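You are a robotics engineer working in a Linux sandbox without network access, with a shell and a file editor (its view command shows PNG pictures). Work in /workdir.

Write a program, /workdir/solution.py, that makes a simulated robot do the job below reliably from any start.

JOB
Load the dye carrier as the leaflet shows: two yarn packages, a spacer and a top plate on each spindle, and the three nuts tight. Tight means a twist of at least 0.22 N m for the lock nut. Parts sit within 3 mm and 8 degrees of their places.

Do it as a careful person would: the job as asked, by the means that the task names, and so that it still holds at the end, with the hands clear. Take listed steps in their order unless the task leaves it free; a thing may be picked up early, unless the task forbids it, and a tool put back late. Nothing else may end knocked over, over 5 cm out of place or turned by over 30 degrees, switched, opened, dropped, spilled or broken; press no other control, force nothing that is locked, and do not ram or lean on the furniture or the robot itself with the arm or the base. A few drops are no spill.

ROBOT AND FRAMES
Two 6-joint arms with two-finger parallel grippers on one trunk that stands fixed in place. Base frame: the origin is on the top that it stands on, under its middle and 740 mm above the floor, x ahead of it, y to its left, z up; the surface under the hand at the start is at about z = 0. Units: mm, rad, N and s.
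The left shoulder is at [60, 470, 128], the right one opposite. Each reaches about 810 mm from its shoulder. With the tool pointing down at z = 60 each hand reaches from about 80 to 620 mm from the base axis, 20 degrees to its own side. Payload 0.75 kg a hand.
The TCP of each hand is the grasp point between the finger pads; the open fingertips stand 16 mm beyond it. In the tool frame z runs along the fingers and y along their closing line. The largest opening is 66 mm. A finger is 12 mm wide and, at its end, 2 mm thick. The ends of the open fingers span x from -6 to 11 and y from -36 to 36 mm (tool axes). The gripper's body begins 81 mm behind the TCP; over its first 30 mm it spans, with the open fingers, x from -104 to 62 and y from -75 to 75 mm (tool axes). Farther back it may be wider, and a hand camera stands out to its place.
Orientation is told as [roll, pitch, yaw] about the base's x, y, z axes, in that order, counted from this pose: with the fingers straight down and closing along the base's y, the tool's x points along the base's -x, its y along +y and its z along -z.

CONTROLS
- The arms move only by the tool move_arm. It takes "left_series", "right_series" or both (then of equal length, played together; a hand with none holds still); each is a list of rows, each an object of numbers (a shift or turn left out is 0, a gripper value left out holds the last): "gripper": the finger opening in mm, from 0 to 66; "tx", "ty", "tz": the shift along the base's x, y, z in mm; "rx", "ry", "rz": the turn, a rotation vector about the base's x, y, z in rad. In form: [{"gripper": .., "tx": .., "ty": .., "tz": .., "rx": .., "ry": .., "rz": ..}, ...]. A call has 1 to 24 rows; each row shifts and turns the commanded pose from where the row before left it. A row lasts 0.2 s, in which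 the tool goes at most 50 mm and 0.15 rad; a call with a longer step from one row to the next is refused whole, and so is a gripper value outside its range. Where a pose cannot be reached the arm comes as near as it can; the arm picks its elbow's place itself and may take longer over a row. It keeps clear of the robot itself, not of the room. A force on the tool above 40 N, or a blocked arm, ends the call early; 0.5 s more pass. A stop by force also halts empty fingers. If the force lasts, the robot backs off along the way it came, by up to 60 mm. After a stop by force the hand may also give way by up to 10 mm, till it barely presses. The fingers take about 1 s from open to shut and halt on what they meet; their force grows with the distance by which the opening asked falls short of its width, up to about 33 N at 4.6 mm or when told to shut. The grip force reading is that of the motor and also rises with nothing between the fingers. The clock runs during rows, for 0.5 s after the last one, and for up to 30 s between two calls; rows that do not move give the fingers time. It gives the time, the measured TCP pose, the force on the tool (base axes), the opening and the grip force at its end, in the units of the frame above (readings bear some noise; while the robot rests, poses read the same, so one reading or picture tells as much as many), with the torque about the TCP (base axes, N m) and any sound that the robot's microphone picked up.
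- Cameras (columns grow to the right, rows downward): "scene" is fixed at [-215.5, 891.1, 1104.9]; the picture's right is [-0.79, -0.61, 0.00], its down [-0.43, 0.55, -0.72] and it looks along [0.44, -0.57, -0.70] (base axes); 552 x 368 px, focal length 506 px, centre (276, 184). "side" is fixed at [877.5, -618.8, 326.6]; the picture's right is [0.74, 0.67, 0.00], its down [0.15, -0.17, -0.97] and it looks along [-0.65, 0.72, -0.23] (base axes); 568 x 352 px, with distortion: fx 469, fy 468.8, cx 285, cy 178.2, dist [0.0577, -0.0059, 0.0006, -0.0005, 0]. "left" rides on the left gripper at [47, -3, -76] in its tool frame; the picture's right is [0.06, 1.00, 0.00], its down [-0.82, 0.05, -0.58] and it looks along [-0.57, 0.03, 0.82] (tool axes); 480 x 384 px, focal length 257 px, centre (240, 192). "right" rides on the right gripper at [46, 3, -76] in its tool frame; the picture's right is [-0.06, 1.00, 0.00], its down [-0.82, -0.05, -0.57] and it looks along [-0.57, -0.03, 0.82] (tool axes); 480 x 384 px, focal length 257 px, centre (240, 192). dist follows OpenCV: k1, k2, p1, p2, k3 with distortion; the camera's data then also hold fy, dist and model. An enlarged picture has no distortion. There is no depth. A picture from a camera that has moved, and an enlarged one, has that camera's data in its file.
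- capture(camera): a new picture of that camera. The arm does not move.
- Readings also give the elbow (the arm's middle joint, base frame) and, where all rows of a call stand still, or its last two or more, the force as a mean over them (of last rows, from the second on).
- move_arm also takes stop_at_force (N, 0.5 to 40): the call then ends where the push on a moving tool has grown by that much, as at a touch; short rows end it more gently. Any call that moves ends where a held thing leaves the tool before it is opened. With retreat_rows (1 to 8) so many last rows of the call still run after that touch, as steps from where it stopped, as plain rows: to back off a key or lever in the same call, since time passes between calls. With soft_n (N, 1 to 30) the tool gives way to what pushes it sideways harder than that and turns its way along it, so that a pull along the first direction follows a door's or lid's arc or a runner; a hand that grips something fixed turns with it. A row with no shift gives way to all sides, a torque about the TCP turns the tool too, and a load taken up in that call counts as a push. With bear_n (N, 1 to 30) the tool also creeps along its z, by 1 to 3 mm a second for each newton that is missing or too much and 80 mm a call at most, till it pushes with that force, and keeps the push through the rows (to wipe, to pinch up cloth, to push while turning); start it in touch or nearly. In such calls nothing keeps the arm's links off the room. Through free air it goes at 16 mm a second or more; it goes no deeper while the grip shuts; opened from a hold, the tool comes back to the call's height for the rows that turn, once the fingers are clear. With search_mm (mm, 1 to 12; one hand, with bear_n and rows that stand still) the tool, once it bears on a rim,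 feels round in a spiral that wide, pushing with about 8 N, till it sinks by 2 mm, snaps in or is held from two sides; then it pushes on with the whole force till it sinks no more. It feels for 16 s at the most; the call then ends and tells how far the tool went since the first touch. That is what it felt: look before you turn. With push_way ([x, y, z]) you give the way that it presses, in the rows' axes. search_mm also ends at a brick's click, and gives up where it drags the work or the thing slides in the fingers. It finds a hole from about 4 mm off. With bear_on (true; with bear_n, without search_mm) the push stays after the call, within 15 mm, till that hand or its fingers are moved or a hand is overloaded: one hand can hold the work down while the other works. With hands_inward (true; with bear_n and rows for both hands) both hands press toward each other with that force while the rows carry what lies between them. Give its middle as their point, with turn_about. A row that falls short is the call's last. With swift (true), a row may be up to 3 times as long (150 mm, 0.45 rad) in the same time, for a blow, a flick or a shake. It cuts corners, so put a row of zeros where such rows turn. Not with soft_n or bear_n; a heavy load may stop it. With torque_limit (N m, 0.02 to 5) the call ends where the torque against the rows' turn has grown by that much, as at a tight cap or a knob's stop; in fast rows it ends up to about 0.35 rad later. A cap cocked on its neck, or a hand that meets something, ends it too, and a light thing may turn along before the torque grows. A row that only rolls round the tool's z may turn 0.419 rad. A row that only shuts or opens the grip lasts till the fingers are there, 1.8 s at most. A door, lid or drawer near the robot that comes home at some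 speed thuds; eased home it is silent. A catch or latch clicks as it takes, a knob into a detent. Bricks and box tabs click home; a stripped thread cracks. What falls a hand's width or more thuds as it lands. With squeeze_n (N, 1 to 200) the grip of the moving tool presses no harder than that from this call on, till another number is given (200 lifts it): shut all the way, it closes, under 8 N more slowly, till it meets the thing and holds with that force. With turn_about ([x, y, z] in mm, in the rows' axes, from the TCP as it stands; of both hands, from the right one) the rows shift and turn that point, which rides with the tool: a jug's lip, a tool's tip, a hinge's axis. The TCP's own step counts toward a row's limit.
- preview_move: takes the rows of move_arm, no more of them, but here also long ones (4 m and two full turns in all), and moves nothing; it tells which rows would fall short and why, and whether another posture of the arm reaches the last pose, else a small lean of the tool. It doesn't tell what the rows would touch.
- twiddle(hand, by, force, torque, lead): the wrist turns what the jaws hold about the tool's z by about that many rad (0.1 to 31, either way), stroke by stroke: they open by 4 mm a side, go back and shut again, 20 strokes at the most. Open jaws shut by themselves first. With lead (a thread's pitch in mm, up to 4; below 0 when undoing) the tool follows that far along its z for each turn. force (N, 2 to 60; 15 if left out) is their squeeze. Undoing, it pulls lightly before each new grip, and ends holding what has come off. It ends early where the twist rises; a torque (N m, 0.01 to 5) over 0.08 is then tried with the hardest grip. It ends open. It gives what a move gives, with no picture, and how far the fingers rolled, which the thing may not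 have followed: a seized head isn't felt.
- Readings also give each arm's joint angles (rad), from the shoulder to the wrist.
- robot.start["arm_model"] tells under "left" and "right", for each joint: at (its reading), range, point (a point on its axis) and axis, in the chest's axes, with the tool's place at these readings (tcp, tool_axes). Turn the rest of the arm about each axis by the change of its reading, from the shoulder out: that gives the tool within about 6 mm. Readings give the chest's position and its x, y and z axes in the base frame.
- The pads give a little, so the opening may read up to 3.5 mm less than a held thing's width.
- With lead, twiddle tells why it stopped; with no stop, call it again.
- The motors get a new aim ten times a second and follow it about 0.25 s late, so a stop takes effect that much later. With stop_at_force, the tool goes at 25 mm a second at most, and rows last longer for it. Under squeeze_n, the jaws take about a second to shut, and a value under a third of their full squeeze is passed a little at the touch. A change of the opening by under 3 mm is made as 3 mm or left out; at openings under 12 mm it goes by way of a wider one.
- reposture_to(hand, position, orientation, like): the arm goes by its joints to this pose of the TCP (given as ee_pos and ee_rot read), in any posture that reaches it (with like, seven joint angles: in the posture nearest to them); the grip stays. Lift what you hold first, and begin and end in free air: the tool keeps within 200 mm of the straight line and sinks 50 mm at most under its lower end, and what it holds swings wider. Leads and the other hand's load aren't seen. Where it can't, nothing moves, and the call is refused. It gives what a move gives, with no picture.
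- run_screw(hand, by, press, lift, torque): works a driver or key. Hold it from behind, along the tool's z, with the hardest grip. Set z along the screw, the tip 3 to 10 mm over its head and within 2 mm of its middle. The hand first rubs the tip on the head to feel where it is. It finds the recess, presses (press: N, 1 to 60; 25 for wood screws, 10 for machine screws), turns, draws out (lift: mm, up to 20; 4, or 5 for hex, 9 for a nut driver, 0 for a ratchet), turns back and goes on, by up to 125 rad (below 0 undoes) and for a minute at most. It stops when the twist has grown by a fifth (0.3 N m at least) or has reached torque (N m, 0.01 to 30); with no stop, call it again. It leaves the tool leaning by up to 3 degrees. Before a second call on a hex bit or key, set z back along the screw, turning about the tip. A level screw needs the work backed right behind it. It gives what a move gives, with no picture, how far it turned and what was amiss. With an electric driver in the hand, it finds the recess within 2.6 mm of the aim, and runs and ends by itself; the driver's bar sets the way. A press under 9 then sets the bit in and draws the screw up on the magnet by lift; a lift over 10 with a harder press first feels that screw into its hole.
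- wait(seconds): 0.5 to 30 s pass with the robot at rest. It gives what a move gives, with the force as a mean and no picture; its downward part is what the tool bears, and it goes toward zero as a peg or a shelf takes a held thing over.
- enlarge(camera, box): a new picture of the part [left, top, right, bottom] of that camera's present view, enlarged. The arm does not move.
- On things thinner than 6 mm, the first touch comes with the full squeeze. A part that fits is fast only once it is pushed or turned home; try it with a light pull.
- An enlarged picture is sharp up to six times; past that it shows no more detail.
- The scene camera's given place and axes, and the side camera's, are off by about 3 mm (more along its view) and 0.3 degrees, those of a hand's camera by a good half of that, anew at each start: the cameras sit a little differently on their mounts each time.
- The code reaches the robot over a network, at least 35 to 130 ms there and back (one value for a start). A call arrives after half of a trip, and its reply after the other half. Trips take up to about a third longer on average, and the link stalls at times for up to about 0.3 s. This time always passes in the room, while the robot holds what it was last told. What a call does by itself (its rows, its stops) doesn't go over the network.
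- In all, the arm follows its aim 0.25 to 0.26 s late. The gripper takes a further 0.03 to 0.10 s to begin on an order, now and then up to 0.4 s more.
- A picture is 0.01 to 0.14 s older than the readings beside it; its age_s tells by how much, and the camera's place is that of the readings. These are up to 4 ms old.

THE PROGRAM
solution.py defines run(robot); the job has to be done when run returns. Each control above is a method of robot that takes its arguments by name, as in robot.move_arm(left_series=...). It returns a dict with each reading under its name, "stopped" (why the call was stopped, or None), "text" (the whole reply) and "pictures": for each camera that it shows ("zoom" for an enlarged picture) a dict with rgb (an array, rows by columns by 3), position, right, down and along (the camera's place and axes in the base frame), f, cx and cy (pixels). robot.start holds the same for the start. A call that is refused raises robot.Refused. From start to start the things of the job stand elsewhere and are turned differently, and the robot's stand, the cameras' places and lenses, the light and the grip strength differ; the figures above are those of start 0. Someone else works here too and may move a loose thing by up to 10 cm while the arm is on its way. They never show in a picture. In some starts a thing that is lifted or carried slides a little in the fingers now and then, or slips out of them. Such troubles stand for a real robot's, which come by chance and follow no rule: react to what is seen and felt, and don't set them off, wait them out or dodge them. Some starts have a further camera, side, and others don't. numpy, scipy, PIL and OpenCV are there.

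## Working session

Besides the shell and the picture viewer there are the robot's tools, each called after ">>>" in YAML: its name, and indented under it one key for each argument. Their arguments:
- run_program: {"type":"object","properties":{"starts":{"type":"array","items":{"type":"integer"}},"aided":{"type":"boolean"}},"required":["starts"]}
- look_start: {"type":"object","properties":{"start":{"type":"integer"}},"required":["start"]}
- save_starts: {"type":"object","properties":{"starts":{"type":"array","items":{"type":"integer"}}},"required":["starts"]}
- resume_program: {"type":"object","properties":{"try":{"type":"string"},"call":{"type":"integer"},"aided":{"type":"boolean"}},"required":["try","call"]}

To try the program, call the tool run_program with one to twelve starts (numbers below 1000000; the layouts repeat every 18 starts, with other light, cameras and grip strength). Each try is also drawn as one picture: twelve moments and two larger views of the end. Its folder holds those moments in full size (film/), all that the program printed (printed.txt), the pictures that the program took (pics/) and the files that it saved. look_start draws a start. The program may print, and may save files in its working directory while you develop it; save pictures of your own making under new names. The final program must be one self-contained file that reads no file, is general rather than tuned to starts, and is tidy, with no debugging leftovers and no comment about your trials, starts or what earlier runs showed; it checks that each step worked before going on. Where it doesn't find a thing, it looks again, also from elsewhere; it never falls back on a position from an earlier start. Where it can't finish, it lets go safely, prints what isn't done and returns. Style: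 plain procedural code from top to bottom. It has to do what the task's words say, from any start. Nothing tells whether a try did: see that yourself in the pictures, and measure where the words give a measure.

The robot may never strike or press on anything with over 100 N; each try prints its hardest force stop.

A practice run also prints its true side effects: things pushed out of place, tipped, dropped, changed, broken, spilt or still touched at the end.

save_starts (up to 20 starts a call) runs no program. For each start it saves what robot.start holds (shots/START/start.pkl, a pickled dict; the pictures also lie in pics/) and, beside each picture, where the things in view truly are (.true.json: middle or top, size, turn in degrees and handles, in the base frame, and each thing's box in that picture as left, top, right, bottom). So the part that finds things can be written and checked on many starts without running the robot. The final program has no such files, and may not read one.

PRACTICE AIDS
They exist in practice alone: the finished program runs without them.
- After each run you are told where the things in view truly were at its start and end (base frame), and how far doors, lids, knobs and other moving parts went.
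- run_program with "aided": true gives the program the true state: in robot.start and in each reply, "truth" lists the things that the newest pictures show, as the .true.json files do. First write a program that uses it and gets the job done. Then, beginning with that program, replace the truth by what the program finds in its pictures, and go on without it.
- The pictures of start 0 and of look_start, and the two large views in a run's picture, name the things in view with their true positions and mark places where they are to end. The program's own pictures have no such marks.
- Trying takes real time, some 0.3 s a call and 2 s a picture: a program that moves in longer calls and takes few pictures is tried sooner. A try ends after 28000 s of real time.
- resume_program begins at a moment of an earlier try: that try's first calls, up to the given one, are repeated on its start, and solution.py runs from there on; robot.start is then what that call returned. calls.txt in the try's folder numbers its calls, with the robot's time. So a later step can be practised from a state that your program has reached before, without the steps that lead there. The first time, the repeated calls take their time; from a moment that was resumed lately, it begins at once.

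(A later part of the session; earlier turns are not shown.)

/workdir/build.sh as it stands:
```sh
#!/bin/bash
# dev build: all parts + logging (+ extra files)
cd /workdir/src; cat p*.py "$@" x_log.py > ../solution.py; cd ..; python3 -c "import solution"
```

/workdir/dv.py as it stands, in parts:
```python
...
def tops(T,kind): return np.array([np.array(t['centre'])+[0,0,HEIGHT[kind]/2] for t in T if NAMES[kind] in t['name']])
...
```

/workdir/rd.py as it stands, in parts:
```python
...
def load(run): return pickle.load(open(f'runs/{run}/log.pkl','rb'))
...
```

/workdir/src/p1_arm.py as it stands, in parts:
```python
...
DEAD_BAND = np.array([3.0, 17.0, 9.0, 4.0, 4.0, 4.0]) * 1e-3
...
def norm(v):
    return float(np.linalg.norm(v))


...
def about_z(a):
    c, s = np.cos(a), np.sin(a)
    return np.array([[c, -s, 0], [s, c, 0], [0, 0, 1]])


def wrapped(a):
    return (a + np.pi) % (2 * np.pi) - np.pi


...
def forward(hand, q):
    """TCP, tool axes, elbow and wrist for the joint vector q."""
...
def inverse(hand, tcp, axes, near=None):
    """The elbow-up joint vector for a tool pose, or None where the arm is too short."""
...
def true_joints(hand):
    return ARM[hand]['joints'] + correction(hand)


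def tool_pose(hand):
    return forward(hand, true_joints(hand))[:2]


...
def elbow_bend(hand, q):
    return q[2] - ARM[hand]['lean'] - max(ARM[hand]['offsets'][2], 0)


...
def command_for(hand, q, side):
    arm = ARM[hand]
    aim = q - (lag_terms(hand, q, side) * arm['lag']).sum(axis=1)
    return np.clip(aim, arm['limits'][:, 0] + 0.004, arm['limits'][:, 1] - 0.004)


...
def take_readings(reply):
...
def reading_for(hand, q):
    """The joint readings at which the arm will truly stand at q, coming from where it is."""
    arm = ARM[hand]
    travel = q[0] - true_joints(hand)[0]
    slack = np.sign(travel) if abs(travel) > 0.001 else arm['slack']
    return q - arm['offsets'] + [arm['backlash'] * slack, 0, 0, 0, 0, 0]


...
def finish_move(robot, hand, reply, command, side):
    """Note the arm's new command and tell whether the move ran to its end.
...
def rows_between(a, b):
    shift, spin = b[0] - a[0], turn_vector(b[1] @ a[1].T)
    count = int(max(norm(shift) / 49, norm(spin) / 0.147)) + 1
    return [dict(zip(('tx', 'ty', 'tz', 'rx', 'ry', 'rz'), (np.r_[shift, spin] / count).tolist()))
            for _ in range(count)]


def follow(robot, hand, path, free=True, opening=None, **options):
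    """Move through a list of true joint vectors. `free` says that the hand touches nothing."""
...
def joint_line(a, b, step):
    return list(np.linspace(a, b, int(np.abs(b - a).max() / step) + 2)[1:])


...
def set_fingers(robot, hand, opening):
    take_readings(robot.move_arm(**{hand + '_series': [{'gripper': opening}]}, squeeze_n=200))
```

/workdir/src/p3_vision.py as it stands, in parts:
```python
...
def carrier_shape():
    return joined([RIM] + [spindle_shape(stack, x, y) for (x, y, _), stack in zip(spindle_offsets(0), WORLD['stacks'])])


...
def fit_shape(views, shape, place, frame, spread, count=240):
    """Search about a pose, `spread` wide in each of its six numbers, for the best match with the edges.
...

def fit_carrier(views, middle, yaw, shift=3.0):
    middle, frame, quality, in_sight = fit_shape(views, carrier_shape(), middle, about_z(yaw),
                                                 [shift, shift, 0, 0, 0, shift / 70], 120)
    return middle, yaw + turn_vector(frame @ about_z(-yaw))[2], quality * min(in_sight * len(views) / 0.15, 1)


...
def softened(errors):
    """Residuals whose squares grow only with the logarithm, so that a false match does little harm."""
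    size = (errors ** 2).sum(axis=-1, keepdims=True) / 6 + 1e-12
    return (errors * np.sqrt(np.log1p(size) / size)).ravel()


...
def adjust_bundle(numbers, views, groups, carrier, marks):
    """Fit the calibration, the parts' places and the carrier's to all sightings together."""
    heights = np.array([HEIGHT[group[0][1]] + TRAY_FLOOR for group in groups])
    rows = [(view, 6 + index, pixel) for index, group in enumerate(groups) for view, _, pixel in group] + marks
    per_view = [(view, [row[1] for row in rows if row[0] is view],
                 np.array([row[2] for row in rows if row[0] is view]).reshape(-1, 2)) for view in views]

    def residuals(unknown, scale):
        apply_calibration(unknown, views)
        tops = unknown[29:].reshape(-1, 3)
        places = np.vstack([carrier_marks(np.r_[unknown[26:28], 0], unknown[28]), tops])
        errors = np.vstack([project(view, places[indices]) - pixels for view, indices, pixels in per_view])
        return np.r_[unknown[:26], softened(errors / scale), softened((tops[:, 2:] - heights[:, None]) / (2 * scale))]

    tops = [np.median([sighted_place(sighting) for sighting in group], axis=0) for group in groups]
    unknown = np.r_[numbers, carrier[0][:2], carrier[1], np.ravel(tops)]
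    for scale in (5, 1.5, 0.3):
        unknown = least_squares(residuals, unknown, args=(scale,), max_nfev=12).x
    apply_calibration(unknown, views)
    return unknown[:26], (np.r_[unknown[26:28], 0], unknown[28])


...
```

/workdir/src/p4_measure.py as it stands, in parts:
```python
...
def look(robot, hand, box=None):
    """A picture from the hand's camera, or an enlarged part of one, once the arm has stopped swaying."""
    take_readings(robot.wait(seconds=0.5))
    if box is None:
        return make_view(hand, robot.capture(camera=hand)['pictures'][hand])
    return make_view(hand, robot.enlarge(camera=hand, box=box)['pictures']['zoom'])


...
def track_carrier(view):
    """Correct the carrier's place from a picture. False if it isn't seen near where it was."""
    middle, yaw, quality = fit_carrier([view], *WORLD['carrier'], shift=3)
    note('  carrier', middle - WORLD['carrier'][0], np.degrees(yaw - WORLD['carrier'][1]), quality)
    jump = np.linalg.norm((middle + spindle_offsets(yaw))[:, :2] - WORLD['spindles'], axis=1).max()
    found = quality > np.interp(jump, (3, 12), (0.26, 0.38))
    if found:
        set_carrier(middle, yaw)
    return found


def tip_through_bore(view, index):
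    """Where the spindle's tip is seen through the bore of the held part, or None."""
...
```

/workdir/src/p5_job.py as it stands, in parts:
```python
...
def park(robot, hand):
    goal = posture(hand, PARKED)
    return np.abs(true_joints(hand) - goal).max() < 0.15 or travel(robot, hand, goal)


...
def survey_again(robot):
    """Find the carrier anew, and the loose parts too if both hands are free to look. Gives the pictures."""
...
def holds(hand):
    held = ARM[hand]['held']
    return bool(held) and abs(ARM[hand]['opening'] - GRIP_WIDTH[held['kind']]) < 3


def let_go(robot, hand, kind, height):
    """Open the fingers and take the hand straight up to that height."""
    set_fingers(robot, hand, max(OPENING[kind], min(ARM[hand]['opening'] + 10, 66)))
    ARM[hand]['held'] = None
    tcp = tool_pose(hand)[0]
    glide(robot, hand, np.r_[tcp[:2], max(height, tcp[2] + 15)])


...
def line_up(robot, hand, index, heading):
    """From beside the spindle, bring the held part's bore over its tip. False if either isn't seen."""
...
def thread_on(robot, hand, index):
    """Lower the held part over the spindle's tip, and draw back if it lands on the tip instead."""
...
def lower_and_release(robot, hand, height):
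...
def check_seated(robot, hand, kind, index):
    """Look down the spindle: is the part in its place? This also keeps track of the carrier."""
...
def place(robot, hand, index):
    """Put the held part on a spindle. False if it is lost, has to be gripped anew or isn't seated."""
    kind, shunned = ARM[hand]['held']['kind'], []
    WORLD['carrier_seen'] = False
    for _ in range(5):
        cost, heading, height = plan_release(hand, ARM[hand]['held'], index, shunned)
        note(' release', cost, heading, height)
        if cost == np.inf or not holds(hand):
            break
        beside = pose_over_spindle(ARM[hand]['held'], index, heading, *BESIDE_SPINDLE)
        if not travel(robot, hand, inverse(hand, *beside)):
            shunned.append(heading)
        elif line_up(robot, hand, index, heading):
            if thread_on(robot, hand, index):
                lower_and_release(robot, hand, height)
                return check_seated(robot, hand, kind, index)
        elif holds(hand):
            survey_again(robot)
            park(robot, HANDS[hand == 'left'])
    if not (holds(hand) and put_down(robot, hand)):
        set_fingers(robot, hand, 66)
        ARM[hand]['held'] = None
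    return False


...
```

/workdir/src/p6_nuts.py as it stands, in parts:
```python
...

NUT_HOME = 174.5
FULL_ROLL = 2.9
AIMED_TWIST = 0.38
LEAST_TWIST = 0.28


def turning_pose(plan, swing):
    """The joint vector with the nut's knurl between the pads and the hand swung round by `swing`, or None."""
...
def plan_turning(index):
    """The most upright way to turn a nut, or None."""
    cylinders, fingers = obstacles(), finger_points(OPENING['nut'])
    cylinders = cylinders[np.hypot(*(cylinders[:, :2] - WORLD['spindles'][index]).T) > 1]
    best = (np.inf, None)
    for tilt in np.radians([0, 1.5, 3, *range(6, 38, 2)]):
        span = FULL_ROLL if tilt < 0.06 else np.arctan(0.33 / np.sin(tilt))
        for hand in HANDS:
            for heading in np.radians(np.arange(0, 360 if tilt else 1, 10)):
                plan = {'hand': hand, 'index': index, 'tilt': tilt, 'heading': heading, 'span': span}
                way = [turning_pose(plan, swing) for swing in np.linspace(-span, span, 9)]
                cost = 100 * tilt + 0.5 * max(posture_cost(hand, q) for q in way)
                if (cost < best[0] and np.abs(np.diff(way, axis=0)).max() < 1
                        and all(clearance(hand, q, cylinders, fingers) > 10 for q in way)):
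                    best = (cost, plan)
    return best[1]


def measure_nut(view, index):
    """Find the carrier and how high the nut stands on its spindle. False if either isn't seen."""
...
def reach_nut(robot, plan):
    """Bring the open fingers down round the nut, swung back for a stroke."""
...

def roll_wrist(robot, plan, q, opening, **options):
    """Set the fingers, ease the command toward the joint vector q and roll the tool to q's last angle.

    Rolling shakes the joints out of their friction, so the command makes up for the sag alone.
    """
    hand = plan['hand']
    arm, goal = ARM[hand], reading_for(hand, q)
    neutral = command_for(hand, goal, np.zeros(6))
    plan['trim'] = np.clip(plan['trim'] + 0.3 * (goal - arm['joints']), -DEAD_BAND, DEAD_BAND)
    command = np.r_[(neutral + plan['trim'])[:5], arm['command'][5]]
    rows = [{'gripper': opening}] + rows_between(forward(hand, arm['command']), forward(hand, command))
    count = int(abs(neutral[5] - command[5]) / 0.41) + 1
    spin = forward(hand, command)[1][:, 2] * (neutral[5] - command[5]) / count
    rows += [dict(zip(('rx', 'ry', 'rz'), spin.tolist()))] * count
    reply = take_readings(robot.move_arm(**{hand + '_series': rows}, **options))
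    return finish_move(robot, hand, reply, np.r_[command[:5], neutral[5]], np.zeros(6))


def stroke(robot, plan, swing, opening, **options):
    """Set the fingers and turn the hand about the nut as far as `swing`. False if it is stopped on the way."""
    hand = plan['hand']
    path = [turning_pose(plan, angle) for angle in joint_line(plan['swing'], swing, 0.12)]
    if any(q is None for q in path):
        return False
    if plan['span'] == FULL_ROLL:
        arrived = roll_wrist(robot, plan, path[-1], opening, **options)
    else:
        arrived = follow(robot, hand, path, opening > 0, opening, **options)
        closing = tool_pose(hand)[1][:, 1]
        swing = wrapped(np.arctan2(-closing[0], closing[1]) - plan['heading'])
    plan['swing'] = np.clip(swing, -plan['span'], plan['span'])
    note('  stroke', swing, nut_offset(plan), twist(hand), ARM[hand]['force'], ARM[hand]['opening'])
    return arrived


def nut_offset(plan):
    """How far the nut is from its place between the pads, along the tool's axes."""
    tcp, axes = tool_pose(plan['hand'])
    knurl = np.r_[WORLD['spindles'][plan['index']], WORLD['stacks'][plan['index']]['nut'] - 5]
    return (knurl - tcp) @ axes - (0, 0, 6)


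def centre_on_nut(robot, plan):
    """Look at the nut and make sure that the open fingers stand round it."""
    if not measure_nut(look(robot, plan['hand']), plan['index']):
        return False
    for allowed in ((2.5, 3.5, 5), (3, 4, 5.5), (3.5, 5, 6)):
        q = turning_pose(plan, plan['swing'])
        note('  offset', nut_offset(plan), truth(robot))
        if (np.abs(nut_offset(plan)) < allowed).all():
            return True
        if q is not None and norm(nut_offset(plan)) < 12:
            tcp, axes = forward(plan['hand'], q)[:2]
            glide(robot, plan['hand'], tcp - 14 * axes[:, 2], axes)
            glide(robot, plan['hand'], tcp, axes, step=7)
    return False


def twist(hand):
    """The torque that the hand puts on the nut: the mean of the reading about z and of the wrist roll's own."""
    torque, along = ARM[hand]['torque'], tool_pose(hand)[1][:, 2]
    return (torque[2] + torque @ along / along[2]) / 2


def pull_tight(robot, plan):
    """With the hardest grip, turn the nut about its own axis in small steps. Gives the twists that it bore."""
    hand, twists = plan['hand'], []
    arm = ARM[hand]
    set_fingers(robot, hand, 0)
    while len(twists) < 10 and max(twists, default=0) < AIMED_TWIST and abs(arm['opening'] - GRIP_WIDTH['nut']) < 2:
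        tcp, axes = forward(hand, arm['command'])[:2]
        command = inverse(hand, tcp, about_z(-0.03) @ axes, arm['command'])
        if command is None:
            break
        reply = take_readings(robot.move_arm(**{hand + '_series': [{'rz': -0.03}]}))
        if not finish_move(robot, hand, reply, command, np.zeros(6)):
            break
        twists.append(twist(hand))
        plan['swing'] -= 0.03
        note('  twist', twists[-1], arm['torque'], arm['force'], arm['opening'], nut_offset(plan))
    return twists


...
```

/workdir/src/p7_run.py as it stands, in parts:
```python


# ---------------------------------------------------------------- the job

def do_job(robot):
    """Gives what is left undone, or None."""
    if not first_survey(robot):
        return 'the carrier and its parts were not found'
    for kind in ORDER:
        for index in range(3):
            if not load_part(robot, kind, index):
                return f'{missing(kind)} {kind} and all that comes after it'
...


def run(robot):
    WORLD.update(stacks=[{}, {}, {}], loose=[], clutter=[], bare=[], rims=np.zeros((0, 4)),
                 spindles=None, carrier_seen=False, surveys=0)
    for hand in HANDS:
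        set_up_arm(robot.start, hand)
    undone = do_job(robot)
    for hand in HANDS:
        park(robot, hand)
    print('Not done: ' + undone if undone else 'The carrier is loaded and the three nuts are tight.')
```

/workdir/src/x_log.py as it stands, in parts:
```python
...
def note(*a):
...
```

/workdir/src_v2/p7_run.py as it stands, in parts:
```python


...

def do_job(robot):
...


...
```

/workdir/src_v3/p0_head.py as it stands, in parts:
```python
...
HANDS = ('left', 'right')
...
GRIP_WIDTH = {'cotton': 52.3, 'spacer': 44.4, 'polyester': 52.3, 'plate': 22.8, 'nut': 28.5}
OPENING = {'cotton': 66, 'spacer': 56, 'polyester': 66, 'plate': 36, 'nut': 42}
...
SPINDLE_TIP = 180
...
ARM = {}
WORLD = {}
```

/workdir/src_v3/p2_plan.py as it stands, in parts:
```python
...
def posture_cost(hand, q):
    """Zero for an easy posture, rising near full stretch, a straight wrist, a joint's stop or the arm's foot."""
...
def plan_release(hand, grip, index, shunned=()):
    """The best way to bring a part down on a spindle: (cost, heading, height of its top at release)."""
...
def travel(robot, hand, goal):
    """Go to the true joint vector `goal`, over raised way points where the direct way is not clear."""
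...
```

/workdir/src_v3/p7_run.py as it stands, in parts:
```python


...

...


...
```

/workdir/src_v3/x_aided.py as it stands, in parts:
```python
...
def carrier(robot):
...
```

```bash
cd /workdir; cp -r src src_v4; python3 - <<'E'
s=open('src/p6_nuts.py').read()
a=s.index('def roll_wrist');b=s.index('def nut_offset')
s=s[:a]+'''def roll_wrist(robot, plan, q, opening, **options):
    """Set the fingers, ease the command toward the joint vector q and roll the tool to q's last angle.

    Rolling shakes the joints out of their friction, so the command makes up for the sag alone.
    """
    hand = plan['hand']
    arm, goal = ARM[hand], reading_for(hand, q)
    neutral = command_for(hand, goal, np.zeros(6))
    plan['trim'] = np.clip(plan['trim'] + 0.3 * (goal - arm['joints']), -DEAD_BAND, DEAD_BAND)
    command = np.r_[(neutral + plan['trim'])[:5], arm['command'][5]]
    rows = [{'gripper': opening}] + rows_between(forward(hand, arm['command']), forward(hand, command))
    count = int(abs(neutral[5] - command[5]) / (0.41 if opening else 0.16)) + 1
    spin = forward(hand, command)[1][:, 2] * (neutral[5] - command[5]) / count
    rows += [dict(zip(('rx', 'ry', 'rz'), spin.tolist()))] * count
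    reply = take_readings(robot.move_arm(**{hand + '_series': rows}, **options))
    return finish_move(robot, hand, reply, np.r_[command[:5], neutral[5]], np.zeros(6))


def stroke(robot, plan, swing, opening, **options):
    """Set the fingers and turn the hand about the nut as far as `swing`. False if it is stopped on the way."""
    hand = plan['hand']
    path = [turning_pose(plan, angle) for angle in joint_line(plan['swing'], swing, 0.12)]
    if any(q is None for q in path):
        return False
    if plan['span'] == FULL_ROLL:
        arrived = roll_wrist(robot, plan, path[-1], opening, **options)
        swing = -true_joints(hand)[5]
    else:
        arrived = follow(robot, hand, path, opening > 0, opening, **options)
        closing = tool_pose(hand)[1][:, 1]
        swing = wrapped(np.arctan2(-closing[0], closing[1]) - plan['heading'])
    plan['swing'] = np.clip(swing, -plan['span'], plan['span'])
    note('  stroke', swing, nut_offset(plan), twist(hand), ARM[hand]['force'], ARM[hand]['opening'])
    return arrived


'''+s[b:]
a=s.index('def pull_tight')
s=s[:a]+'''def grips_nut(hand):
    return abs(ARM[hand]['opening'] - GRIP_WIDTH['nut']) < 2.5


def runs_freely(robot, plan):
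    """Grip the nut and turn it by one stroke. False where it resists, as on meeting its seat."""
    swings = (0, -FULL_ROLL) if plan['span'] == FULL_ROLL else (-plan['span'],)
    return all(stroke(robot, plan, swing, 0, torque_limit=0.12) and twist(plan['hand']) < 0.15 for swing in swings)


def pull(robot, plan):
    """Grip the nut and turn it a little about its own axis, step by step. Gives the twists that it bore."""
    hand, twists = plan['hand'], []
    arm = ARM[hand]
    set_fingers(robot, hand, 0)
    while len(twists) < 8 and max(twists, default=0) < AIMED_TWIST and grips_nut(hand):
        tcp, axes = forward(hand, arm['command'])[:2]
        command = inverse(hand, tcp, about_z(-PULL_STEP) @ axes, arm['command'])
        if command is None:
            break
        reply = take_readings(robot.move_arm(**{hand + '_series': [{'rz': -PULL_STEP}]}))
        if not finish_move(robot, hand, reply, command, np.zeros(6)):
            break
        twists.append(twist(hand))
        plan['swing'] -= PULL_STEP
    note('  twists', np.array(twists), arm['force'], arm['opening'], nut_offset(plan))
    return twists


def pull_tight(robot, plan):
    """Turn a seated nut on till the pads slip. Gives 'tight', 'seated', 'loose' or 'lost'.

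    The pads bear the most on a flat of the knurl, so the pulls go on over two flats. Between pulls
    the fingers are centred anew, since slipping makes the nut walk in them.
    """
    twists = [0, 0]
    for swing in PULL_STEP * np.array([12, 4, -4]):
        stroke(robot, plan, swing, OPENING['nut'])
        if not centre_on_nut(robot, plan):
            return 'lost'
        if WORLD['stacks'][plan['index']]['nut'] > NUT_HOME + 3.5:
            return 'loose'
        twists = sorted(twists + pull(robot, plan))
        if twists[-1] >= AIMED_TWIST:
            return 'tight'
        if twists[-1] < 0.14:
            return 'loose'
    return 'tight' if twists[-2] >= LEAST_TWIST else 'seated'


def screw_down(robot, plan, state):
    """Run the nut down stroke by stroke and pull it tight. Gives 'tight', 'seated' or 'loose'."""
    for _ in range(int(30 / plan['span']) + 4):
        if state == 'loose':
            if not centre_on_nut(robot, plan):
                break
            if not runs_freely(robot, plan):
                state = 'seated'
        if state == 'seated':
            outcome = pull_tight(robot, plan)
            note('  pulled', outcome)
            if outcome == 'lost':
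                break
            state = outcome
        if state == 'tight':
            break
        if state == 'loose':
            stroke(robot, plan, plan['span'], OPENING['nut'])
    return state


def tighten(robot, index):
    state = 'loose'
    for _ in range(8):
        plan = plan_turning(index)
        note('TIGHTEN', plan)
        if plan and park(robot, HANDS[plan['hand'] == 'left']) and reach_nut(robot, plan):
            state = screw_down(robot, plan, state)
            let_go(robot, plan['hand'], 'nut', SPINDLE_TIP + 40)
            if state == 'tight':
                return True
            if measure_nut(look(robot, plan['hand']), index):
                continue
        survey_again(robot)
    return False
'''
s=s.replace('''NUT_HOME = 174.5
FULL_ROLL = 2.9
AIMED_TWIST = 0.38
LEAST_TWIST = 0.28
''','''NUT_HOME = 175
FULL_ROLL = 2.9
PULL_STEP = 0.035
AIMED_TWIST = 0.36
LEAST_TWIST = 0.26
''')
s=s.replace('''                cost = 100 * tilt + 0.5 * max(posture_cost(hand, q) for q in way)
                if (cost < best[0] and np.abs(np.diff(way, axis=0)).max() < 1
''','''                cost = 100 * tilt + 0.5 * max(posture_cost(hand, q) for q in way)
                if cost < best[0]:
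                    cost += 200 * max(0.45 - min(elbow_bend(hand, q) for q in way), 0)
                if (cost < best[0] and np.abs(np.diff(way, axis=0)).max() < 1
''')
s=s.replace("if q is not None and norm(nut_offset(plan)) < 12:","if q is not None and norm(nut_offset(plan)) < 16:")
open('src/p6_nuts.py','w').write(s)
E
cat /tmp/bash_jobs.1000/265d2d291fbd/stdout
```

```text
(no output)
```

```bash
cat /tmp/bash_jobs.1000/265d2d291fbd/stdout /tmp/bash_jobs.1000/265d2d291fbd/stderr | head -150
```

```text
022_start41 86 -14.4
  76 H  -5.1  0.5  -5.1 0.49 |  0.7  -5.6 0.49 |  5.0  -0.2 0.48
  87 H  -5.6  0.4  -5.7 0.49 |  0.4  -5.8 0.49 |  5.6  -0.0 0.47
  101 H  -5.8  0.3  -5.8 0.46 |  1.4  -4.4 0.45 |  5.9   0.0 0.45
  114 H  -4.4  1.2  -4.6 0.39 |  4.2  -0.1 0.45 |  4.2  -0.1 0.45
  631   -11.0  8.5 -11.1 0.23 | 15.1   0.2 0.55 | 15.2  -0.0 0.57
  823    -1.0  0.7  -1.0 0.52 |  2.7  -3.9 0.54 |  3.1  -4.3 0.54
  826    -4.0  0.6  -4.2 0.54 |  1.0  -4.6 0.54 |  1.1  -4.7 0.54
  830    -4.6  0.3  -4.6 0.50 |  0.3  -4.6 0.50 |  0.2  -4.6 0.50
  834    -4.6  0.2  -4.6 0.50 |  0.3  -4.5 0.50 |  0.3  -4.5 0.50
  840    -4.5  0.2  -4.3 0.47 |  0.6  -3.7 0.48 |  0.5  -3.7 0.48
  844    -3.7  0.3  -3.9 0.51 |  0.9  -4.6 0.52 |  0.8  -4.6 0.52
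  848    -4.6  0.1  -4.5 0.50 |  0.5  -4.1 0.50 |  0.5  -4.1 0.50
  852    -4.1  0.3  -4.2 0.51 |  0.3  -4.2 0.51 |  0.4  -4.3 0.50
  857    -4.1  2.7  -3.0 0.29 |  5.1  -0.1 0.46 |  5.1  -0.1 0.46
022_start51 129 -13.2
  67 H   4.5  0.2   4.6 0.41 |  4.4   0.1 0.44 |  4.4   0.1 0.44
  588     0.4  4.8   1.0 0.30 |  4.8   1.2 0.30 |  4.8   1.2 0.30
  592     1.2  0.4   1.2 0.29 |  0.4   1.1 0.29 |  0.4   1.2 0.29
  601    -2.8  0.7  -2.7 0.46 |  1.2  -2.1 0.47 |  1.4  -1.8 0.47
  604    -2.0  0.7  -2.1 0.43 |  0.9  -2.6 0.43 |  0.9  -2.7 0.43
  607    -2.6  2.5  -2.6 0.47 |  4.2  -0.8 0.49 |  4.2  -0.8 0.49
  647     0.0  8.8  -0.2 0.47 |  6.1  -2.8 0.48 |  5.6  -3.4 0.47
  650    -2.7  0.7  -2.7 0.48 |  0.8  -2.5 0.48 |  3.8   0.6 0.47
  657     0.8  0.2   0.9 0.43 |  3.7   4.7 0.45 |  3.6   4.6 0.45
  663     4.6  0.2   4.6 0.47 |  0.6   4.2 0.47 |  0.6   4.2 0.47
  667     4.2  0.2   4.2 0.46 |  0.2   3.9 0.45 |  4.9   8.8 0.46
  671     3.9  0.1   3.9 0.46 |  1.8   2.2 0.46 |  2.2   1.8 0.47
  675     1.9  0.4   2.0 0.48 |  1.8   3.9 0.48 |  2.4   4.6 0.48
  679     4.2  0.2   4.2 0.47 |  1.3   3.1 0.47 |  1.5   2.9 0.47
  685     3.0  0.1   3.0 0.42 |  3.6   6.4 0.42 |  4.6   7.4 0.43
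  689     6.2  2.4   6.3 0.42 |  1.0   7.9 0.42 |  1.0   7.8 0.42
  695     7.8  0.5   7.9 0.41 |  2.1   9.6 0.41 |  3.6  11.1 0.42
  699     8.5  1.2   8.7 0.39 |  0.7   9.3 0.39 |  0.7   9.2 0.39
  703     9.1  0.5   9.2 0.39 |  1.7  10.3 0.39 |  0.8   9.5 0.39
  707    10.1  0.4  10.0 0.39 |  1.1   9.1 0.39 |  6.2 -13.9 0.38
  711     9.1  0.2   9.0 0.41 |  0.3   8.9 0.41 |  0.4   9.7 0.41
  715     8.9  0.1   8.9 0.42 |  1.0   7.8 0.42 |  0.3   9.1 0.42
  721     7.8  0.2   7.8 0.41 |  0.3   7.6 0.41 |  7.8 -14.4 0.40
  725     7.4  1.7   7.3 0.40 |  2.0   6.9 0.40 |  2.0   7.0 0.40
  731     5.9  0.4   6.0 0.39 |  1.0   7.2 0.39 |  1.0   7.3 0.39
  735     7.2  0.9   7.2 0.41 |  2.3  10.2 0.40 |  2.4  10.2 0.40
  739    10.1  0.4  10.2 0.41 |  1.3  11.3 0.41 |  5.2 -14.8 0.39
  743    11.3  0.2  11.3 0.39 |  1.3  10.1 0.39 |  0.3  11.6 0.39
  747    10.1  0.2  10.2 0.41 |  1.0  11.0 0.41 |  1.0  11.1 0.41
  751    11.1  0.2  11.1 0.36 |  1.5  12.8 0.36 |  1.6  12.8 0.36
  755   -15.0  0.5 -14.8 0.37 |  4.4 -10.9 0.37 |  4.5 -10.9 0.37
  759   -10.9  0.4 -10.9 0.35 |  0.4 -10.9 0.35 |  0.3 -10.6 0.35
  763   -11.4  0.1 -11.5 0.36 |  0.3 -11.6 0.37 |  0.1 -11.5 0.36
  768   -11.5  0.1 -11.1 0.30 |  2.6 -13.7 0.30 |  2.6 -13.7 0.30
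  782   -14.8  1.1 -14.7 0.32 |  1.0 -14.5 0.31 | 16.3   0.2 0.46
  796   -14.3  2.1 -14.4 0.39 |  2.3 -14.6 0.40 |  2.5 -14.8 0.40
  801   -14.6  0.5 -14.2 0.30 |  0.7 -13.9 0.31 | 15.1   0.6 0.46
  815   -13.9  0.4 -14.1 0.33 |  0.4 -14.2 0.33 |  0.4 -14.2 0.33
  829    14.8  2.4  14.9 0.39 |  1.3 -12.7 0.39 |  1.3 -13.6 0.39
  834   -12.8  0.3 -12.9 0.29 |  0.7 -13.4 0.29 | 16.6   0.5 0.43
  848   -13.5  0.5 -13.6 0.31 |  0.2 -14.1 0.32 |  0.2 -14.2 0.32
  862    14.9  1.8  14.9 0.38 |  1.9  14.7 0.38 |  1.5 -14.7 0.37
  867    14.5  1.0 -14.9 0.31 |  1.2 -14.6 0.31 | 14.8  -0.1 0.48
  881   -14.6  1.4 -14.5 0.29 |  0.9 -13.2 0.29 | 16.4   0.6 0.47
  895    12.6  2.6  12.6 0.38 |  1.3  14.6 0.38 |  1.3  14.6 0.38
  900    14.6  0.3  14.5 0.29 |  1.8 -13.7 0.29 | 14.1   0.6 0.46
  914    13.0  0.3  13.0 0.32 |  2.2  10.6 0.33 | 12.5   0.4 0.49
  932    10.7  1.8  10.7 0.09 | 12.1  10.5 0.11 | 18.0   6.7 0.57
  975    -0.3  0.6  -0.3 0.60 |  4.8  -4.6 0.63 |  5.0  -4.7 0.63
  978    -4.5  1.7  -4.5 0.60 |  1.7  -4.5 0.60 |  1.7  -4.5 0.60
  981    -4.5  1.9  -4.2 0.55 |  4.4  -0.5 0.56 |  4.4  -0.5 0.56
  1049    14.8  7.3 -14.9 0.09 |  8.9  -0.7 0.53 |  9.0  -0.7 0.53
  1086    -5.0 11.9  -5.3 0.29 | 11.9  -5.4 0.29 | 16.2  -0.8 0.50
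  1090    -4.0 12.1  -4.1 0.32 | 15.7   0.0 0.54 | 15.7   0.1 0.54
  1106    11.9  9.1  11.9 0.22 | 17.3  -0.4 0.52 | 17.4  -0.2 0.54
  1170     6.6 21.7   6.6 0.22 | 15.6  12.3 0.08 | 29.1  -1.2 0.41
  1174     6.6 24.6   6.9 0.03 | 38.5 -12.5 0.12 | 29.2  -0.7 0.48
022_start37 79 12.0
  57 H   3.0  0.1   2.8 0.40 |  0.2   2.7 0.40 |  0.1   2.8 0.40
  68     2.7  0.4   3.1 0.48 |  0.4   3.1 0.48 |  0.4   3.1 0.48
  83 H   3.1  1.0   3.1 0.43 |  1.0   3.2 0.43 |  1.0   3.2 0.43
  103     3.2  0.6   2.8 0.47 |  0.5   2.8 0.47 |  0.6   2.8 0.47
  117 H   2.8  0.3   2.9 0.46 |  0.3   2.9 0.46 |  0.3   2.9 0.46
  134     2.9  0.4   2.6 0.46 |  0.4   2.6 0.46 |  0.4   2.6 0.46
  152 H   2.6  0.6   3.2 0.52 |  0.5   3.3 0.52 |  0.5   3.3 0.52
  175     3.3  0.3   3.1 0.53 |  0.3   3.1 0.53 |  0.3   3.1 0.53
  190 H   3.1  0.1   3.2 0.48 |  0.1   3.2 0.48 |  0.1   3.2 0.48
  204     3.2  0.1   3.2 0.52 |  0.1   3.2 0.52 |  0.1   3.2 0.52
  221 H   3.2  0.5   3.3 0.50 |  0.5   3.2 0.50 |  0.5   3.2 0.50
  232     3.2  0.4   3.2 0.49 |  0.5   3.3 0.49 |  0.5   3.3 0.49
  248 H   3.2  0.4   2.9 0.42 |  0.5   2.7 0.43 |  0.5   2.7 0.43
  262     2.7  0.6   2.9 0.46 |  0.6   3.0 0.46 |  0.6   2.9 0.46
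  276 H   3.0  0.6   3.0 0.46 |  0.6   3.0 0.46 |  0.6   3.0 0.46
  293     3.0  0.4   3.0 0.44 |  0.4   3.0 0.44 |  0.4   3.0 0.44
  307 H   3.0  0.8   3.0 0.50 |  0.9   3.0 0.50 |  0.8   3.0 0.50
  327     3.0  0.3   3.1 0.48 |  0.3   3.1 0.48 |  0.3   3.1 0.48
  344 H   3.1  0.3   3.5 0.46 |  0.3   3.5 0.46 |  0.3   3.5 0.46
  364     3.5  0.1   3.6 0.52 |  0.1   3.6 0.52 |  0.1   3.6 0.52
  380 H   3.6  0.1   3.2 0.48 |  0.1   3.2 0.48 |  0.1   3.2 0.48
  394     3.2  0.3   3.3 0.54 |  0.3   3.3 0.54 |  0.2   3.5 0.54
  411 H   3.3  0.7   3.4 0.46 |  0.7   3.4 0.46 |  0.7   3.4 0.46
  422     3.4  1.5   3.3 0.58 |  1.5   3.3 0.58 |  1.5   3.3 0.58
  439 H   3.3  0.8   3.3 0.52 |  0.8   3.3 0.52 |  0.8   3.3 0.52
  452     3.3  0.3   3.2 0.53 |  0.3   3.2 0.53 |  0.3   3.2 0.53
  469 H   3.2  0.2   3.4 0.55 |  0.2   3.4 0.55 |  0.2   3.4 0.55
  489     3.4  0.3   3.5 0.56 |  0.3   3.5 0.56 |  0.3   3.6 0.56
  506 H   3.6  0.6   3.3 0.51 |  0.6   3.3 0.51 |  0.5   3.3 0.51
  525     3.3  0.5   3.4 0.55 |  0.5   3.5 0.55 |  0.5   3.4 0.55
  530     3.5  1.2   3.6 0.56 |  4.1   0.2 0.59 |  4.1   0.1 0.59
  533     0.2  0.1   0.1 0.52 |  3.0   3.0 0.50 |  3.0   3.0 0.50
  536     3.0  0.4   2.8 0.52 |  3.2   0.1 0.54 |  3.2   0.0 0.54
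  564    -0.6  0.6  -0.4 0.52 |  3.5   2.9 0.49 |  3.5   2.9 0.49
  569    -8.1 11.9  -7.9 0.10 | 15.2  -2.0 0.19 | 14.4   3.4 0.52
  573    -8.1 25.3  -8.4 0.21 | 14.8   3.5 0.42 | 14.2   3.3 0.51
  616     2.9  1.4   3.1 0.55 |  1.4   3.1 0.55 |  1.4   3.1 0.55
  619     3.1  0.2   3.0 0.49 |  0.2   3.0 0.49 |  0.3   3.0 0.49
  622     3.0  0.1   2.8 0.49 |  0.1   2.8 0.49 |  0.1   2.8 0.49
  627    -9.2  7.4  -9.4 0.23 |  8.1  -6.5 0.25 | 15.8   3.5 0.49
  631    -9.2 23.9  -9.6 0.11 | 15.6   3.5 0.47 | 16.1   3.3 0.53
  635     2.3  2.8   3.2 0.50 |  2.7   3.3 0.50 |  2.7   3.3 0.50
  638     3.3  0.6   3.4 0.46 |  0.6   3.4 0.46 |  0.6   3.4 0.46
  641     3.4  0.6   2.9 0.48 |  0.8   2.7 0.48 |  0.7   2.7 0.48
  646    -6.3  6.2  -5.8 0.24 | 11.2   3.0 0.50 | 11.3   3.1 0.50
  692    -0.6  6.1  -0.5 0.34 |  3.7   2.3 0.47 |  3.7   2.3 0.47
  699    13.3 10.5  13.0 0.21 |  9.3  10.8 0.24 | 16.1   2.2 0.27
  703    14.3 10.2  14.2 0.24 | 20.3   2.8 0.51 | 20.6   2.9 0.52
  747     3.1  1.1   2.9 0.47 |  1.1   2.9 0.47 |  1.1   2.9 0.47
  750     2.9  0.1   2.8 0.45 |  0.0   2.8 0.45 |  0.1   2.8 0.45
  753     2.8  0.8   2.8 0.42 |  0.8   2.8 0.42 |  0.9   2.7 0.42
  759    -2.2  9.8  -2.0 0.32 |  5.8   2.6 0.46 |  5.7   2.6 0.46
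  766    -0.4  9.5   0.3 0.30 |  8.2   2.9 0.51 |  8.1   2.9 0.51
022_start48 86 13.5
  56 H  -0.1  0.5  -0.0 0.12 |  0.8   0.3 0.13 |  0.9   0.5 0.13
  276 H   0.0  0.6  -0.3 0.21 |  0.5  -0.5 0.21 |  0.5  -0.5 0.21
  546    -2.0  0.6  -2.2 0.44 |  1.5  -3.5 0.45 |  3.9  -6.0 0.46
  550    -5.5  0.5  -5.7 0.42 |  2.1  -7.3 0.43 |  2.1  -7.4 0.43
  554    -7.3  0.2  -7.1 0.40 |  1.4  -6.0 0.41 |  1.5  -5.9 0.41
  558    -5.9  0.2  -6.1 0.41 |  0.9  -6.8 0.41 |  1.4  -7.2 0.41
  562    -6.8  0.3  -6.7 0.45 |  0.4  -6.4 0.45 |  0.4  -6.4 0.45
  566    -6.4  0.2  -6.5 0.43 |  1.1  -7.4 0.44 |  2.1  -8.5 0.43
  570    -7.4  0.3  -7.4 0.42 |  1.9  -9.3 0.42 |  2.4  -9.8 0.42
  574    -9.6  0.2  -9.6 0.42 |  0.8 -10.5 0.43 |  1.1 -10.8 0.43
  578   -10.7  0.3 -10.6 0.42 |  1.7  -9.0 0.42 |  3.8  -6.9 0.43
  582    -9.0  0.2  -9.0 0.41 |  0.3  -9.1 0.41 |  0.4  -9.2 0.41
  586    -9.1  0.2  -9.1 0.41 |  0.1  -9.4 0.41 |  3.4  -6.0 0.41
  590    -9.5  0.1  -9.5 0.41 |  0.3  -9.7 0.41 |  0.4  -9.8 0.41
  594    -9.7  0.1  -9.7 0.43 |  0.5  -9.3 0.43 |  0.3 -10.1 0.43
  598    -9.3  0.1  -9.2 0.43 |  0.4  -8.7 0.43 |  0.3  -8.9 0.43
  602    -8.7  0.1  -8.8 0.42 |  0.7  -9.6 0.42 |  0.8  -9.6 0.42
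  606    -9.5  0.2  -9.5 0.43 |  0.1  -9.4 0.43 |  1.3 -10.5 0.43
  610    -9.3  0.1  -9.3 0.41 |  0.7  -8.7 0.41 |  2.2 -11.6 0.41
  614    -8.6  0.2  -8.6 0.43 |  1.9 -10.6 0.43 |  2.4 -11.2 0.43
  618    -8.8  0.1  -8.8 0.45 |  0.4  -9.3 0.45 |  0.5  -9.4 0.45
  623    -9.3  0.6  -8.7 0.36 |  1.8  -7.4 0.37 |  8.3  -0.9 0.42
```

```bash
cd /workdir; for r in 37 41 48 51; do tail -2 runs/022_start$r/printed.txt | cut -c1-80; ls runs/022_start$r/pics | grep -c png; ls -l --time-style=full-iso runs/022_start$r/log.pkl runs/022_start$r/solution.py | cut -c24-80; done; df -h /workdir | tail -1; du -sh runs
```

```text
cpu 324.97629535 t 1410.1 calls 843 [{'cotton': 91, 'spacer': 101, 'polyester': 
223
t 126717339 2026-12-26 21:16:33.156207181 +0000 runs/022_
t     72851 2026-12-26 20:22:25.269466273 +0000 runs/022_

cpu 266.798263925 t 1486.3 calls 888 [{'cotton': 91, 'spacer': 101, 'polyester':
217
t 123669000 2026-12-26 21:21:54.724207181 +0000 runs/022_
t     72851 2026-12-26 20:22:24.854725268 +0000 runs/022_

cpu 332.644877278 t 1486.2 calls 844 [{'cotton': 91, 'spacer': 101, 'polyester':
223
t 126768390 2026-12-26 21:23:55.220207181 +0000 runs/022_
t     72851 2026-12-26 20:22:24.426646833 +0000 runs/022_

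cpu 452.846085877 t 1983.4 calls 1260 [{'cotton': 91, 'spacer': 101, 'polyester'
287
t 163833925 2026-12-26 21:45:11.648207181 +0000 runs/022_
t     72851 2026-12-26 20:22:25.916412670 +0000 runs/022_
/dev/vda        252G  3.6G   78G   5% /
2.2G	runs
```

```bash
cd /workdir; export PYTHONPATH=$PYTHONPATH:/workdir OMP_NUM_THREADS=1 OPENBLAS_NUM_THREADS=1; cat > slips.py <<'E'
import pickle,sys,numpy as np
np.set_printoptions(suppress=True,precision=1,linewidth=200)
for run in sys.argv[1:]:
    try: S=pickle.load(open(f'runs/{run}/states.pkl','rb'))
    except Exception: continue
    last={};out=[]
    for c in sorted(S):
        a,w=S[c]
        for h in a:
            held=a[h]['held']
            if held and last.get(h) is not None:
                d=held['top']-last[h][0]['top'];ang=np.degrees(np.arccos(min(held['axis']@last[h][0]['axis'],1)))
                if np.linalg.norm(d)>(3.5 if last[h][1]==1 else 2) or ang>(7 if last[h][1]==1 else 4): out.append(f"{c}:{held['kind'][:3]}#{last[h][1]} {d} {ang:.0f}")
            last[h]=(held,(last[h][1]+1 if last.get(h) else 1)) if held else None
    print(run,out)
E
python3 slips.py 016_start18 016_start23 016_start30 016_start33 022_start37 022_start41 022_start48 022_start51
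```

```text
016_start18 ['156:nut#2 [-2.4  1.  -0.4] 1']
016_start23 ['312:nut#3 [ 1.2  0.4 -2.2] 0']
016_start30 ['213:cot#2 [ 0.  -0.2  2.4] 1', '296:pla#1 [ 2.9  1.4 -1.6] 1']
016_start33 ['152:nut#2 [0.5 1.  2.3] 0']
022_start37 ['63:cot#2 [-0.3 -0.6  2.5] 0', '227:spa#2 [-2.1  0.6 -0.6] 1', '389:pla#2 [-2.7  0.1  0. ] 1', '417:pla#2 [-2.9 -0.4  0. ] 1', '484:nut#2 [-2.4 -0.1  0.5] 1', '521:nut#2 [-2.4  0.2 -0.2] 2']
022_start41 ['462:pla#2 [-2.   0.6 -0.1] 1', '495:nut#2 [-2.   0.3  0.4] 0', '571:nut#1 [-0.7  0.8 -3.7] 3', '586:nut#2 [-1.7  1.4 -0.7] 21']
022_start48 ['196:spa#2 [-0.6  0.4 -0.9] 4', '255:spa#2 [0.6 1.7 1.7] 3', '436:pla#2 [-1.8  2.4  0.8] 1', '504:nut#2 [-0.6  1.4  1.4] 1']
022_start51 ['303:pol#2 [-2.4 -0.   1. ] 2', '331:pol#2 [-2.   0.2 -1.4] 1', '366:pol#2 [-2.1  0.5 -0.2] 0', '464:pla#2 [ 0.1 -1.2  2.6] 1', '495:nut#2 [-0.9 -3.   1. ] 1', '515:nut#1 [ 2.5 -1.  -1.2] 9', '527:nut#2 [ 0.8  0.5 -1. ] 6', '569:nut#2 [-0.8 -2.1  0.9] 1']
```

```bash
cd /workdir; python3 - <<'E'
def rep(f,a,b):
    s=open(f).read();assert s.count(a)==1,(f,a,s.count(a));open(f,'w').write(s.replace(a,b))
f='src/p3_vision.py'
rep(f,'''def fit_carrier(views, middle, yaw, shift=3.0):
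    middle, frame, quality, in_sight = fit_shape(views, carrier_shape(), middle, about_z(yaw),
                                                 [shift, shift, 0, 0, 0, shift / 70], 120)
''','''def fit_carrier(views, middle, yaw, shift=3.0, spin=0.04):
    middle, frame, quality, in_sight = fit_shape(views, carrier_shape(), middle, about_z(yaw),
                                                 [shift, shift, 0, 0, 0, spin], 120)
''')
rep(f,'''        return np.r_[unknown[:26], softened(errors / scale), softened((tops[:, 2:] - heights[:, None]) / (2 * scale))]
''','''        return np.r_[unknown[:26], (unknown[26:29] - first_guess) / (100, 100, 1), softened(errors / scale),
                     softened((tops[:, 2:] - heights[:, None]) / (2 * scale))]
''')
rep(f,'''    unknown = np.r_[numbers, carrier[0][:2], carrier[1], np.ravel(tops)]
''','''    first_guess = np.r_[carrier[0][:2], carrier[1]]
    unknown = np.r_[numbers, first_guess, np.ravel(tops)]
''')
f='src/p4_measure.py'
rep(f,'''    """Correct the carrier's place from a picture. False if it isn't seen near where it was."""
    middle, yaw, quality = fit_carrier([view], *WORLD['carrier'], shift=3)
''','''    """Correct the carrier's place from a picture. False if it isn't seen near where it was.

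    A picture of one spindle says little of the carrier's turn, so a new turn has to fit clearly better.
    """
    middle, yaw, quality = fit_carrier([view], *WORLD['carrier'], 2.5, 0.004)
    for spread in ((3, 0.04), (7, 0.1)):
        if quality < 0.45:
            turned = fit_carrier([view], *WORLD['carrier'], *spread)
            if turned[2] > quality + 0.05:
                middle, yaw, quality = turned
''')
f='src/p5_job.py'
rep(f,'''    for _ in range(5):
        cost, heading, height = plan_release(hand, ARM[hand]['held'], index, shunned)
''','''    for attempt in range(7):
        cost, heading, height = plan_release(hand, ARM[hand]['held'], index, shunned)
''')
rep(f,'''        if not travel(robot, hand, inverse(hand, *beside)):
            shunned.append(heading)
        elif line_up(robot, hand, index, heading):
            if thread_on(robot, hand, index):
                lower_and_release(robot, hand, height)
                return check_seated(robot, hand, kind, index)
        elif holds(hand):
            survey_again(robot)
''','''        arrived = travel(robot, hand, inverse(hand, *beside))
        if arrived and line_up(robot, hand, index, heading) and thread_on(robot, hand, index):
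            lower_and_release(robot, hand, height)
            return check_seated(robot, hand, kind, index)
        if attempt or not arrived:
            shunned.append(heading)
        if arrived and holds(hand) and (attempt % 2 or not WORLD['carrier_seen']):
            survey_again(robot)
''')
E
cat t_c7.py; sed -n '/^def place/,/^def load_part/p' src/p5_job.py
```

```text
import dv,sys
from dv import *
RUNS=SURV[1:]+SURV2+['014_start18','016_start18','016_start23','016_start30','016_start33']
def views_of(run):
    L=load(run);caps=[i for i,(n,k,r) in enumerate(L) if n=='capture'][:12]
    return replay(run,only=[0]+caps)
def one(run):
    V=views_of(run);seen=[sight_parts(v) for v in V]
    t0=time.time();car=calibrate(V,seen);t0=time.time()-t0
    T=alltruth(V);c=[t for t in T if 'carrier' in t['name']][0]
    out=[run,car[0][:2]-c['centre'][:2] if car else None]
    for h in HANDS:
        m,y,q=fit_carrier([v for v in V if v['hand']==h],*car)
        out+=[h,m[:2]-car[0][:2],round(np.degrees(y-car[1]),1),round(q,2),np.degrees(ARM[h]['offsets']).round(1)]
    shared=sum(len({s[0]['hand'] for s in g})==2 for g in clusters(sum(seen,[])))
    print(*out,'shared',shared,round(t0),round(fit_carrier(V,*car)[2],2),flush=True)
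if __name__=='__main__':
    for r in (sys.argv[2:] or RUNS)[int(sys.argv[1])::2]: one(r)
def place(robot, hand, index):
    """Put the held part on a spindle. False if it is lost, has to be gripped anew or isn't seated."""
    kind, shunned = ARM[hand]['held']['kind'], []
    WORLD['carrier_seen'] = False
    for attempt in range(7):
        cost, heading, height = plan_release(hand, ARM[hand]['held'], index, shunned)
        note(' release', cost, heading, height)
        if cost == np.inf or not holds(hand):
            break
        beside = pose_over_spindle(ARM[hand]['held'], index, heading, *BESIDE_SPINDLE)
        arrived = travel(robot, hand, inverse(hand, *beside))
        if arrived and line_up(robot, hand, index, heading) and thread_on(robot, hand, index):
            lower_and_release(robot, hand, height)
            return check_seated(robot, hand, kind, index)
        if attempt or not arrived:
            shunned.append(heading)
        if arrived and holds(hand) and (attempt % 2 or not WORLD['carrier_seen']):
            survey_again(robot)
            park(robot, HANDS[hand == 'left'])
    if not (holds(hand) and put_down(robot, hand)):
        set_fingers(robot, hand, 66)
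        ARM[hand]['held'] = None
    return False


def load_part(robot, kind, index):
```

```bash
cd /workdir; export PYTHONPATH=$PYTHONPATH:/workdir OMP_NUM_THREADS=1 OPENBLAS_NUM_THREADS=1; sed -i "s/out=\[run,car\[0\]\[:2\]-c\['centre'\]\[:2\] if car else None\]/out=[run,car[0][:2]-c['centre'][:2] if car else None,round(np.degrees(car[1]),1),c['yaw']]/" t_c7.py; R="022_start37 022_start41 022_start48 022_start51 012_start22 012_start25 012_start26 016_start30"; (timeout 560 python3 t_c7.py 0 $R & timeout 560 python3 t_c7.py 1 $R; wait) | cut -c1-250
```

```text
022_start37 [ 2.77 -0.79] -7.9 -98.0 left [0.1  0.05] -0.1 0.48 [-1.3  0.6 -1.1  3.   0.  -1.8] right [-0.08 -0.12] 0.2 0.54 [ 0.6  0.2 -0.  -1.6 -1.2  0.4] shared 0 38 0.51
022_start41 [ 2.94 -2.11] -10.0 -100.0 left [-0.03  0.01] 0.1 0.5 [ 2.   0.   0.2 -5.3 -0.4  1.1] right [ 0.03 -0.06] -0.1 0.55 [ 0.4 -0.1  0.5 -1.3 -1.6 -2.7] shared 1 43 0.52
022_start48 [ 7.99 -3.53] -26.4 5.0 left [ 0.04 -0.24] -0.2 0.44 [-2.2  1.2 -1.2  2.8 -3.9 -2.5] right [-0.19 -0.05] 0.0 0.5 [-0.6  0.3 -0.1 -0.7 -0.1 -2.9] shared 1 36 0.48
022_start51 [6.63 9.83] -0.3 -92.0 left [0.09 0.01] 0.1 0.54 [ 1.1  0.3 -0.4  1.4  2.2 -2.2] right [-0.07 -0.11] -0.3 0.47 [ 0.8  0.8 -1.1  1.1 -3.3 -3.8] shared 1 37 0.5
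012_start22 [-0.29  2.93] -31.2 -2.0 left [-0.14 -0.05] 0.0 0.47 [-0.6  0.3 -0.3  2.7  1.4  2.3] right [ 0.05 -0.23] 0.0 0.51 [ 0.2  0.2 -0.1  0.9 -0.7 -1.8] shared 0 38 0.49
012_start25 [ 0.92 -3.95] 22.8 173.0 left [-0.08 -0.11] 0.1 0.48 [ 0.2  0.1 -0.2 -2.  -1.3  2.4] right [-0.01 -0.01] -0.1 0.49 [-0.2  0.3 -0.2 -1.2  1.3 -2.2] shared 1 32 0.49
016_start30 [ 9.33 -3.29] -26.5 5.0 left [-0.06  0.19] -0.1 0.47 [-1.9  0.7 -0.9  2.6 -4.2 -2.2] right [0.02 0.04] -0.0 0.49 [-0.8  0.3 -0.1 -0.7 -0.1 -3.1] shared 1 41 0.48
012_start26 [-0.53  1.62] 0.6 -90.0 left [-0.04  0.25] -0.2 0.51 [-0.1 -0.1  0.5  0.7  0.1 -2.5] right [-0.08 -0.42] 0.3 0.51 [ 2.   0.6 -0.3 -4.3 -0.9  4.3] shared 0 42 0.51
```

```bash
cd /workdir; export PYTHONPATH=$PYTHONPATH:/workdir; python3 - <<'E'
def rep(f,a,b):
    s=open(f).read();assert s.count(a)==1,(f,a,s.count(a));open(f,'w').write(s.replace(a,b))
rep('src/p6_nuts.py','''        twists = sorted(twists + pull(robot, plan))
''','''        twists = sorted(twists + pull(robot, plan))
        WORLD['twists'][plan['index']] = twists[-1]
''')
rep('src/p7_run.py',"spindles=None, carrier_seen=False, surveys=0)","spindles=None, carrier_seen=False, surveys=0, twists=[0, 0, 0])")
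rep('src/p7_run.py','''    print('Not done: ' + undone if undone else 'The carrier is loaded and the three nuts are tight.')
''','''    if undone:
        print('Not done:', undone)
    else:
        print('The carrier is loaded. The nuts are tight at {:.2f}, {:.2f} and {:.2f} N m.'.format(*WORLD['twists']))
''')
E
cat > final.py <<'E'
import re,glob
s=''.join(open(f).read() for f in sorted(glob.glob('/workdir/src/p*.py')))
lines=[l for l in s.split('\n') if not re.match(r'\s*(if .*: )?note\(',l)]
s='\n'.join(lines)
assert 'note(' not in s and 'truth' not in s
open('/workdir/final_solution.py','w').write(s)
compile(s,'f','exec');print(len(lines),'lines; longest',max(map(len,lines)))
E
python3 final.py; python3 -m pyflakes final_solution.py 2>&1 | head; ./build.sh; sed -n '/^def grips_nut/,$p' src/p6_nuts.py | head -5
```

```text
1585 lines; longest 120
python3.13: No module named pyflakes
def grips_nut(hand):
    return abs(ARM[hand]['opening'] - GRIP_WIDTH['nut']) < 2.5


def runs_freely(robot, plan):
```

```bash
cd /workdir; export PYTHONPATH=$PYTHONPATH:/workdir; sed -i 's/, squeeze_n=200))/))/' src/p1_arm.py; grep -n squeeze src/p*.py; ./build.sh
```

```text
(no output)
```

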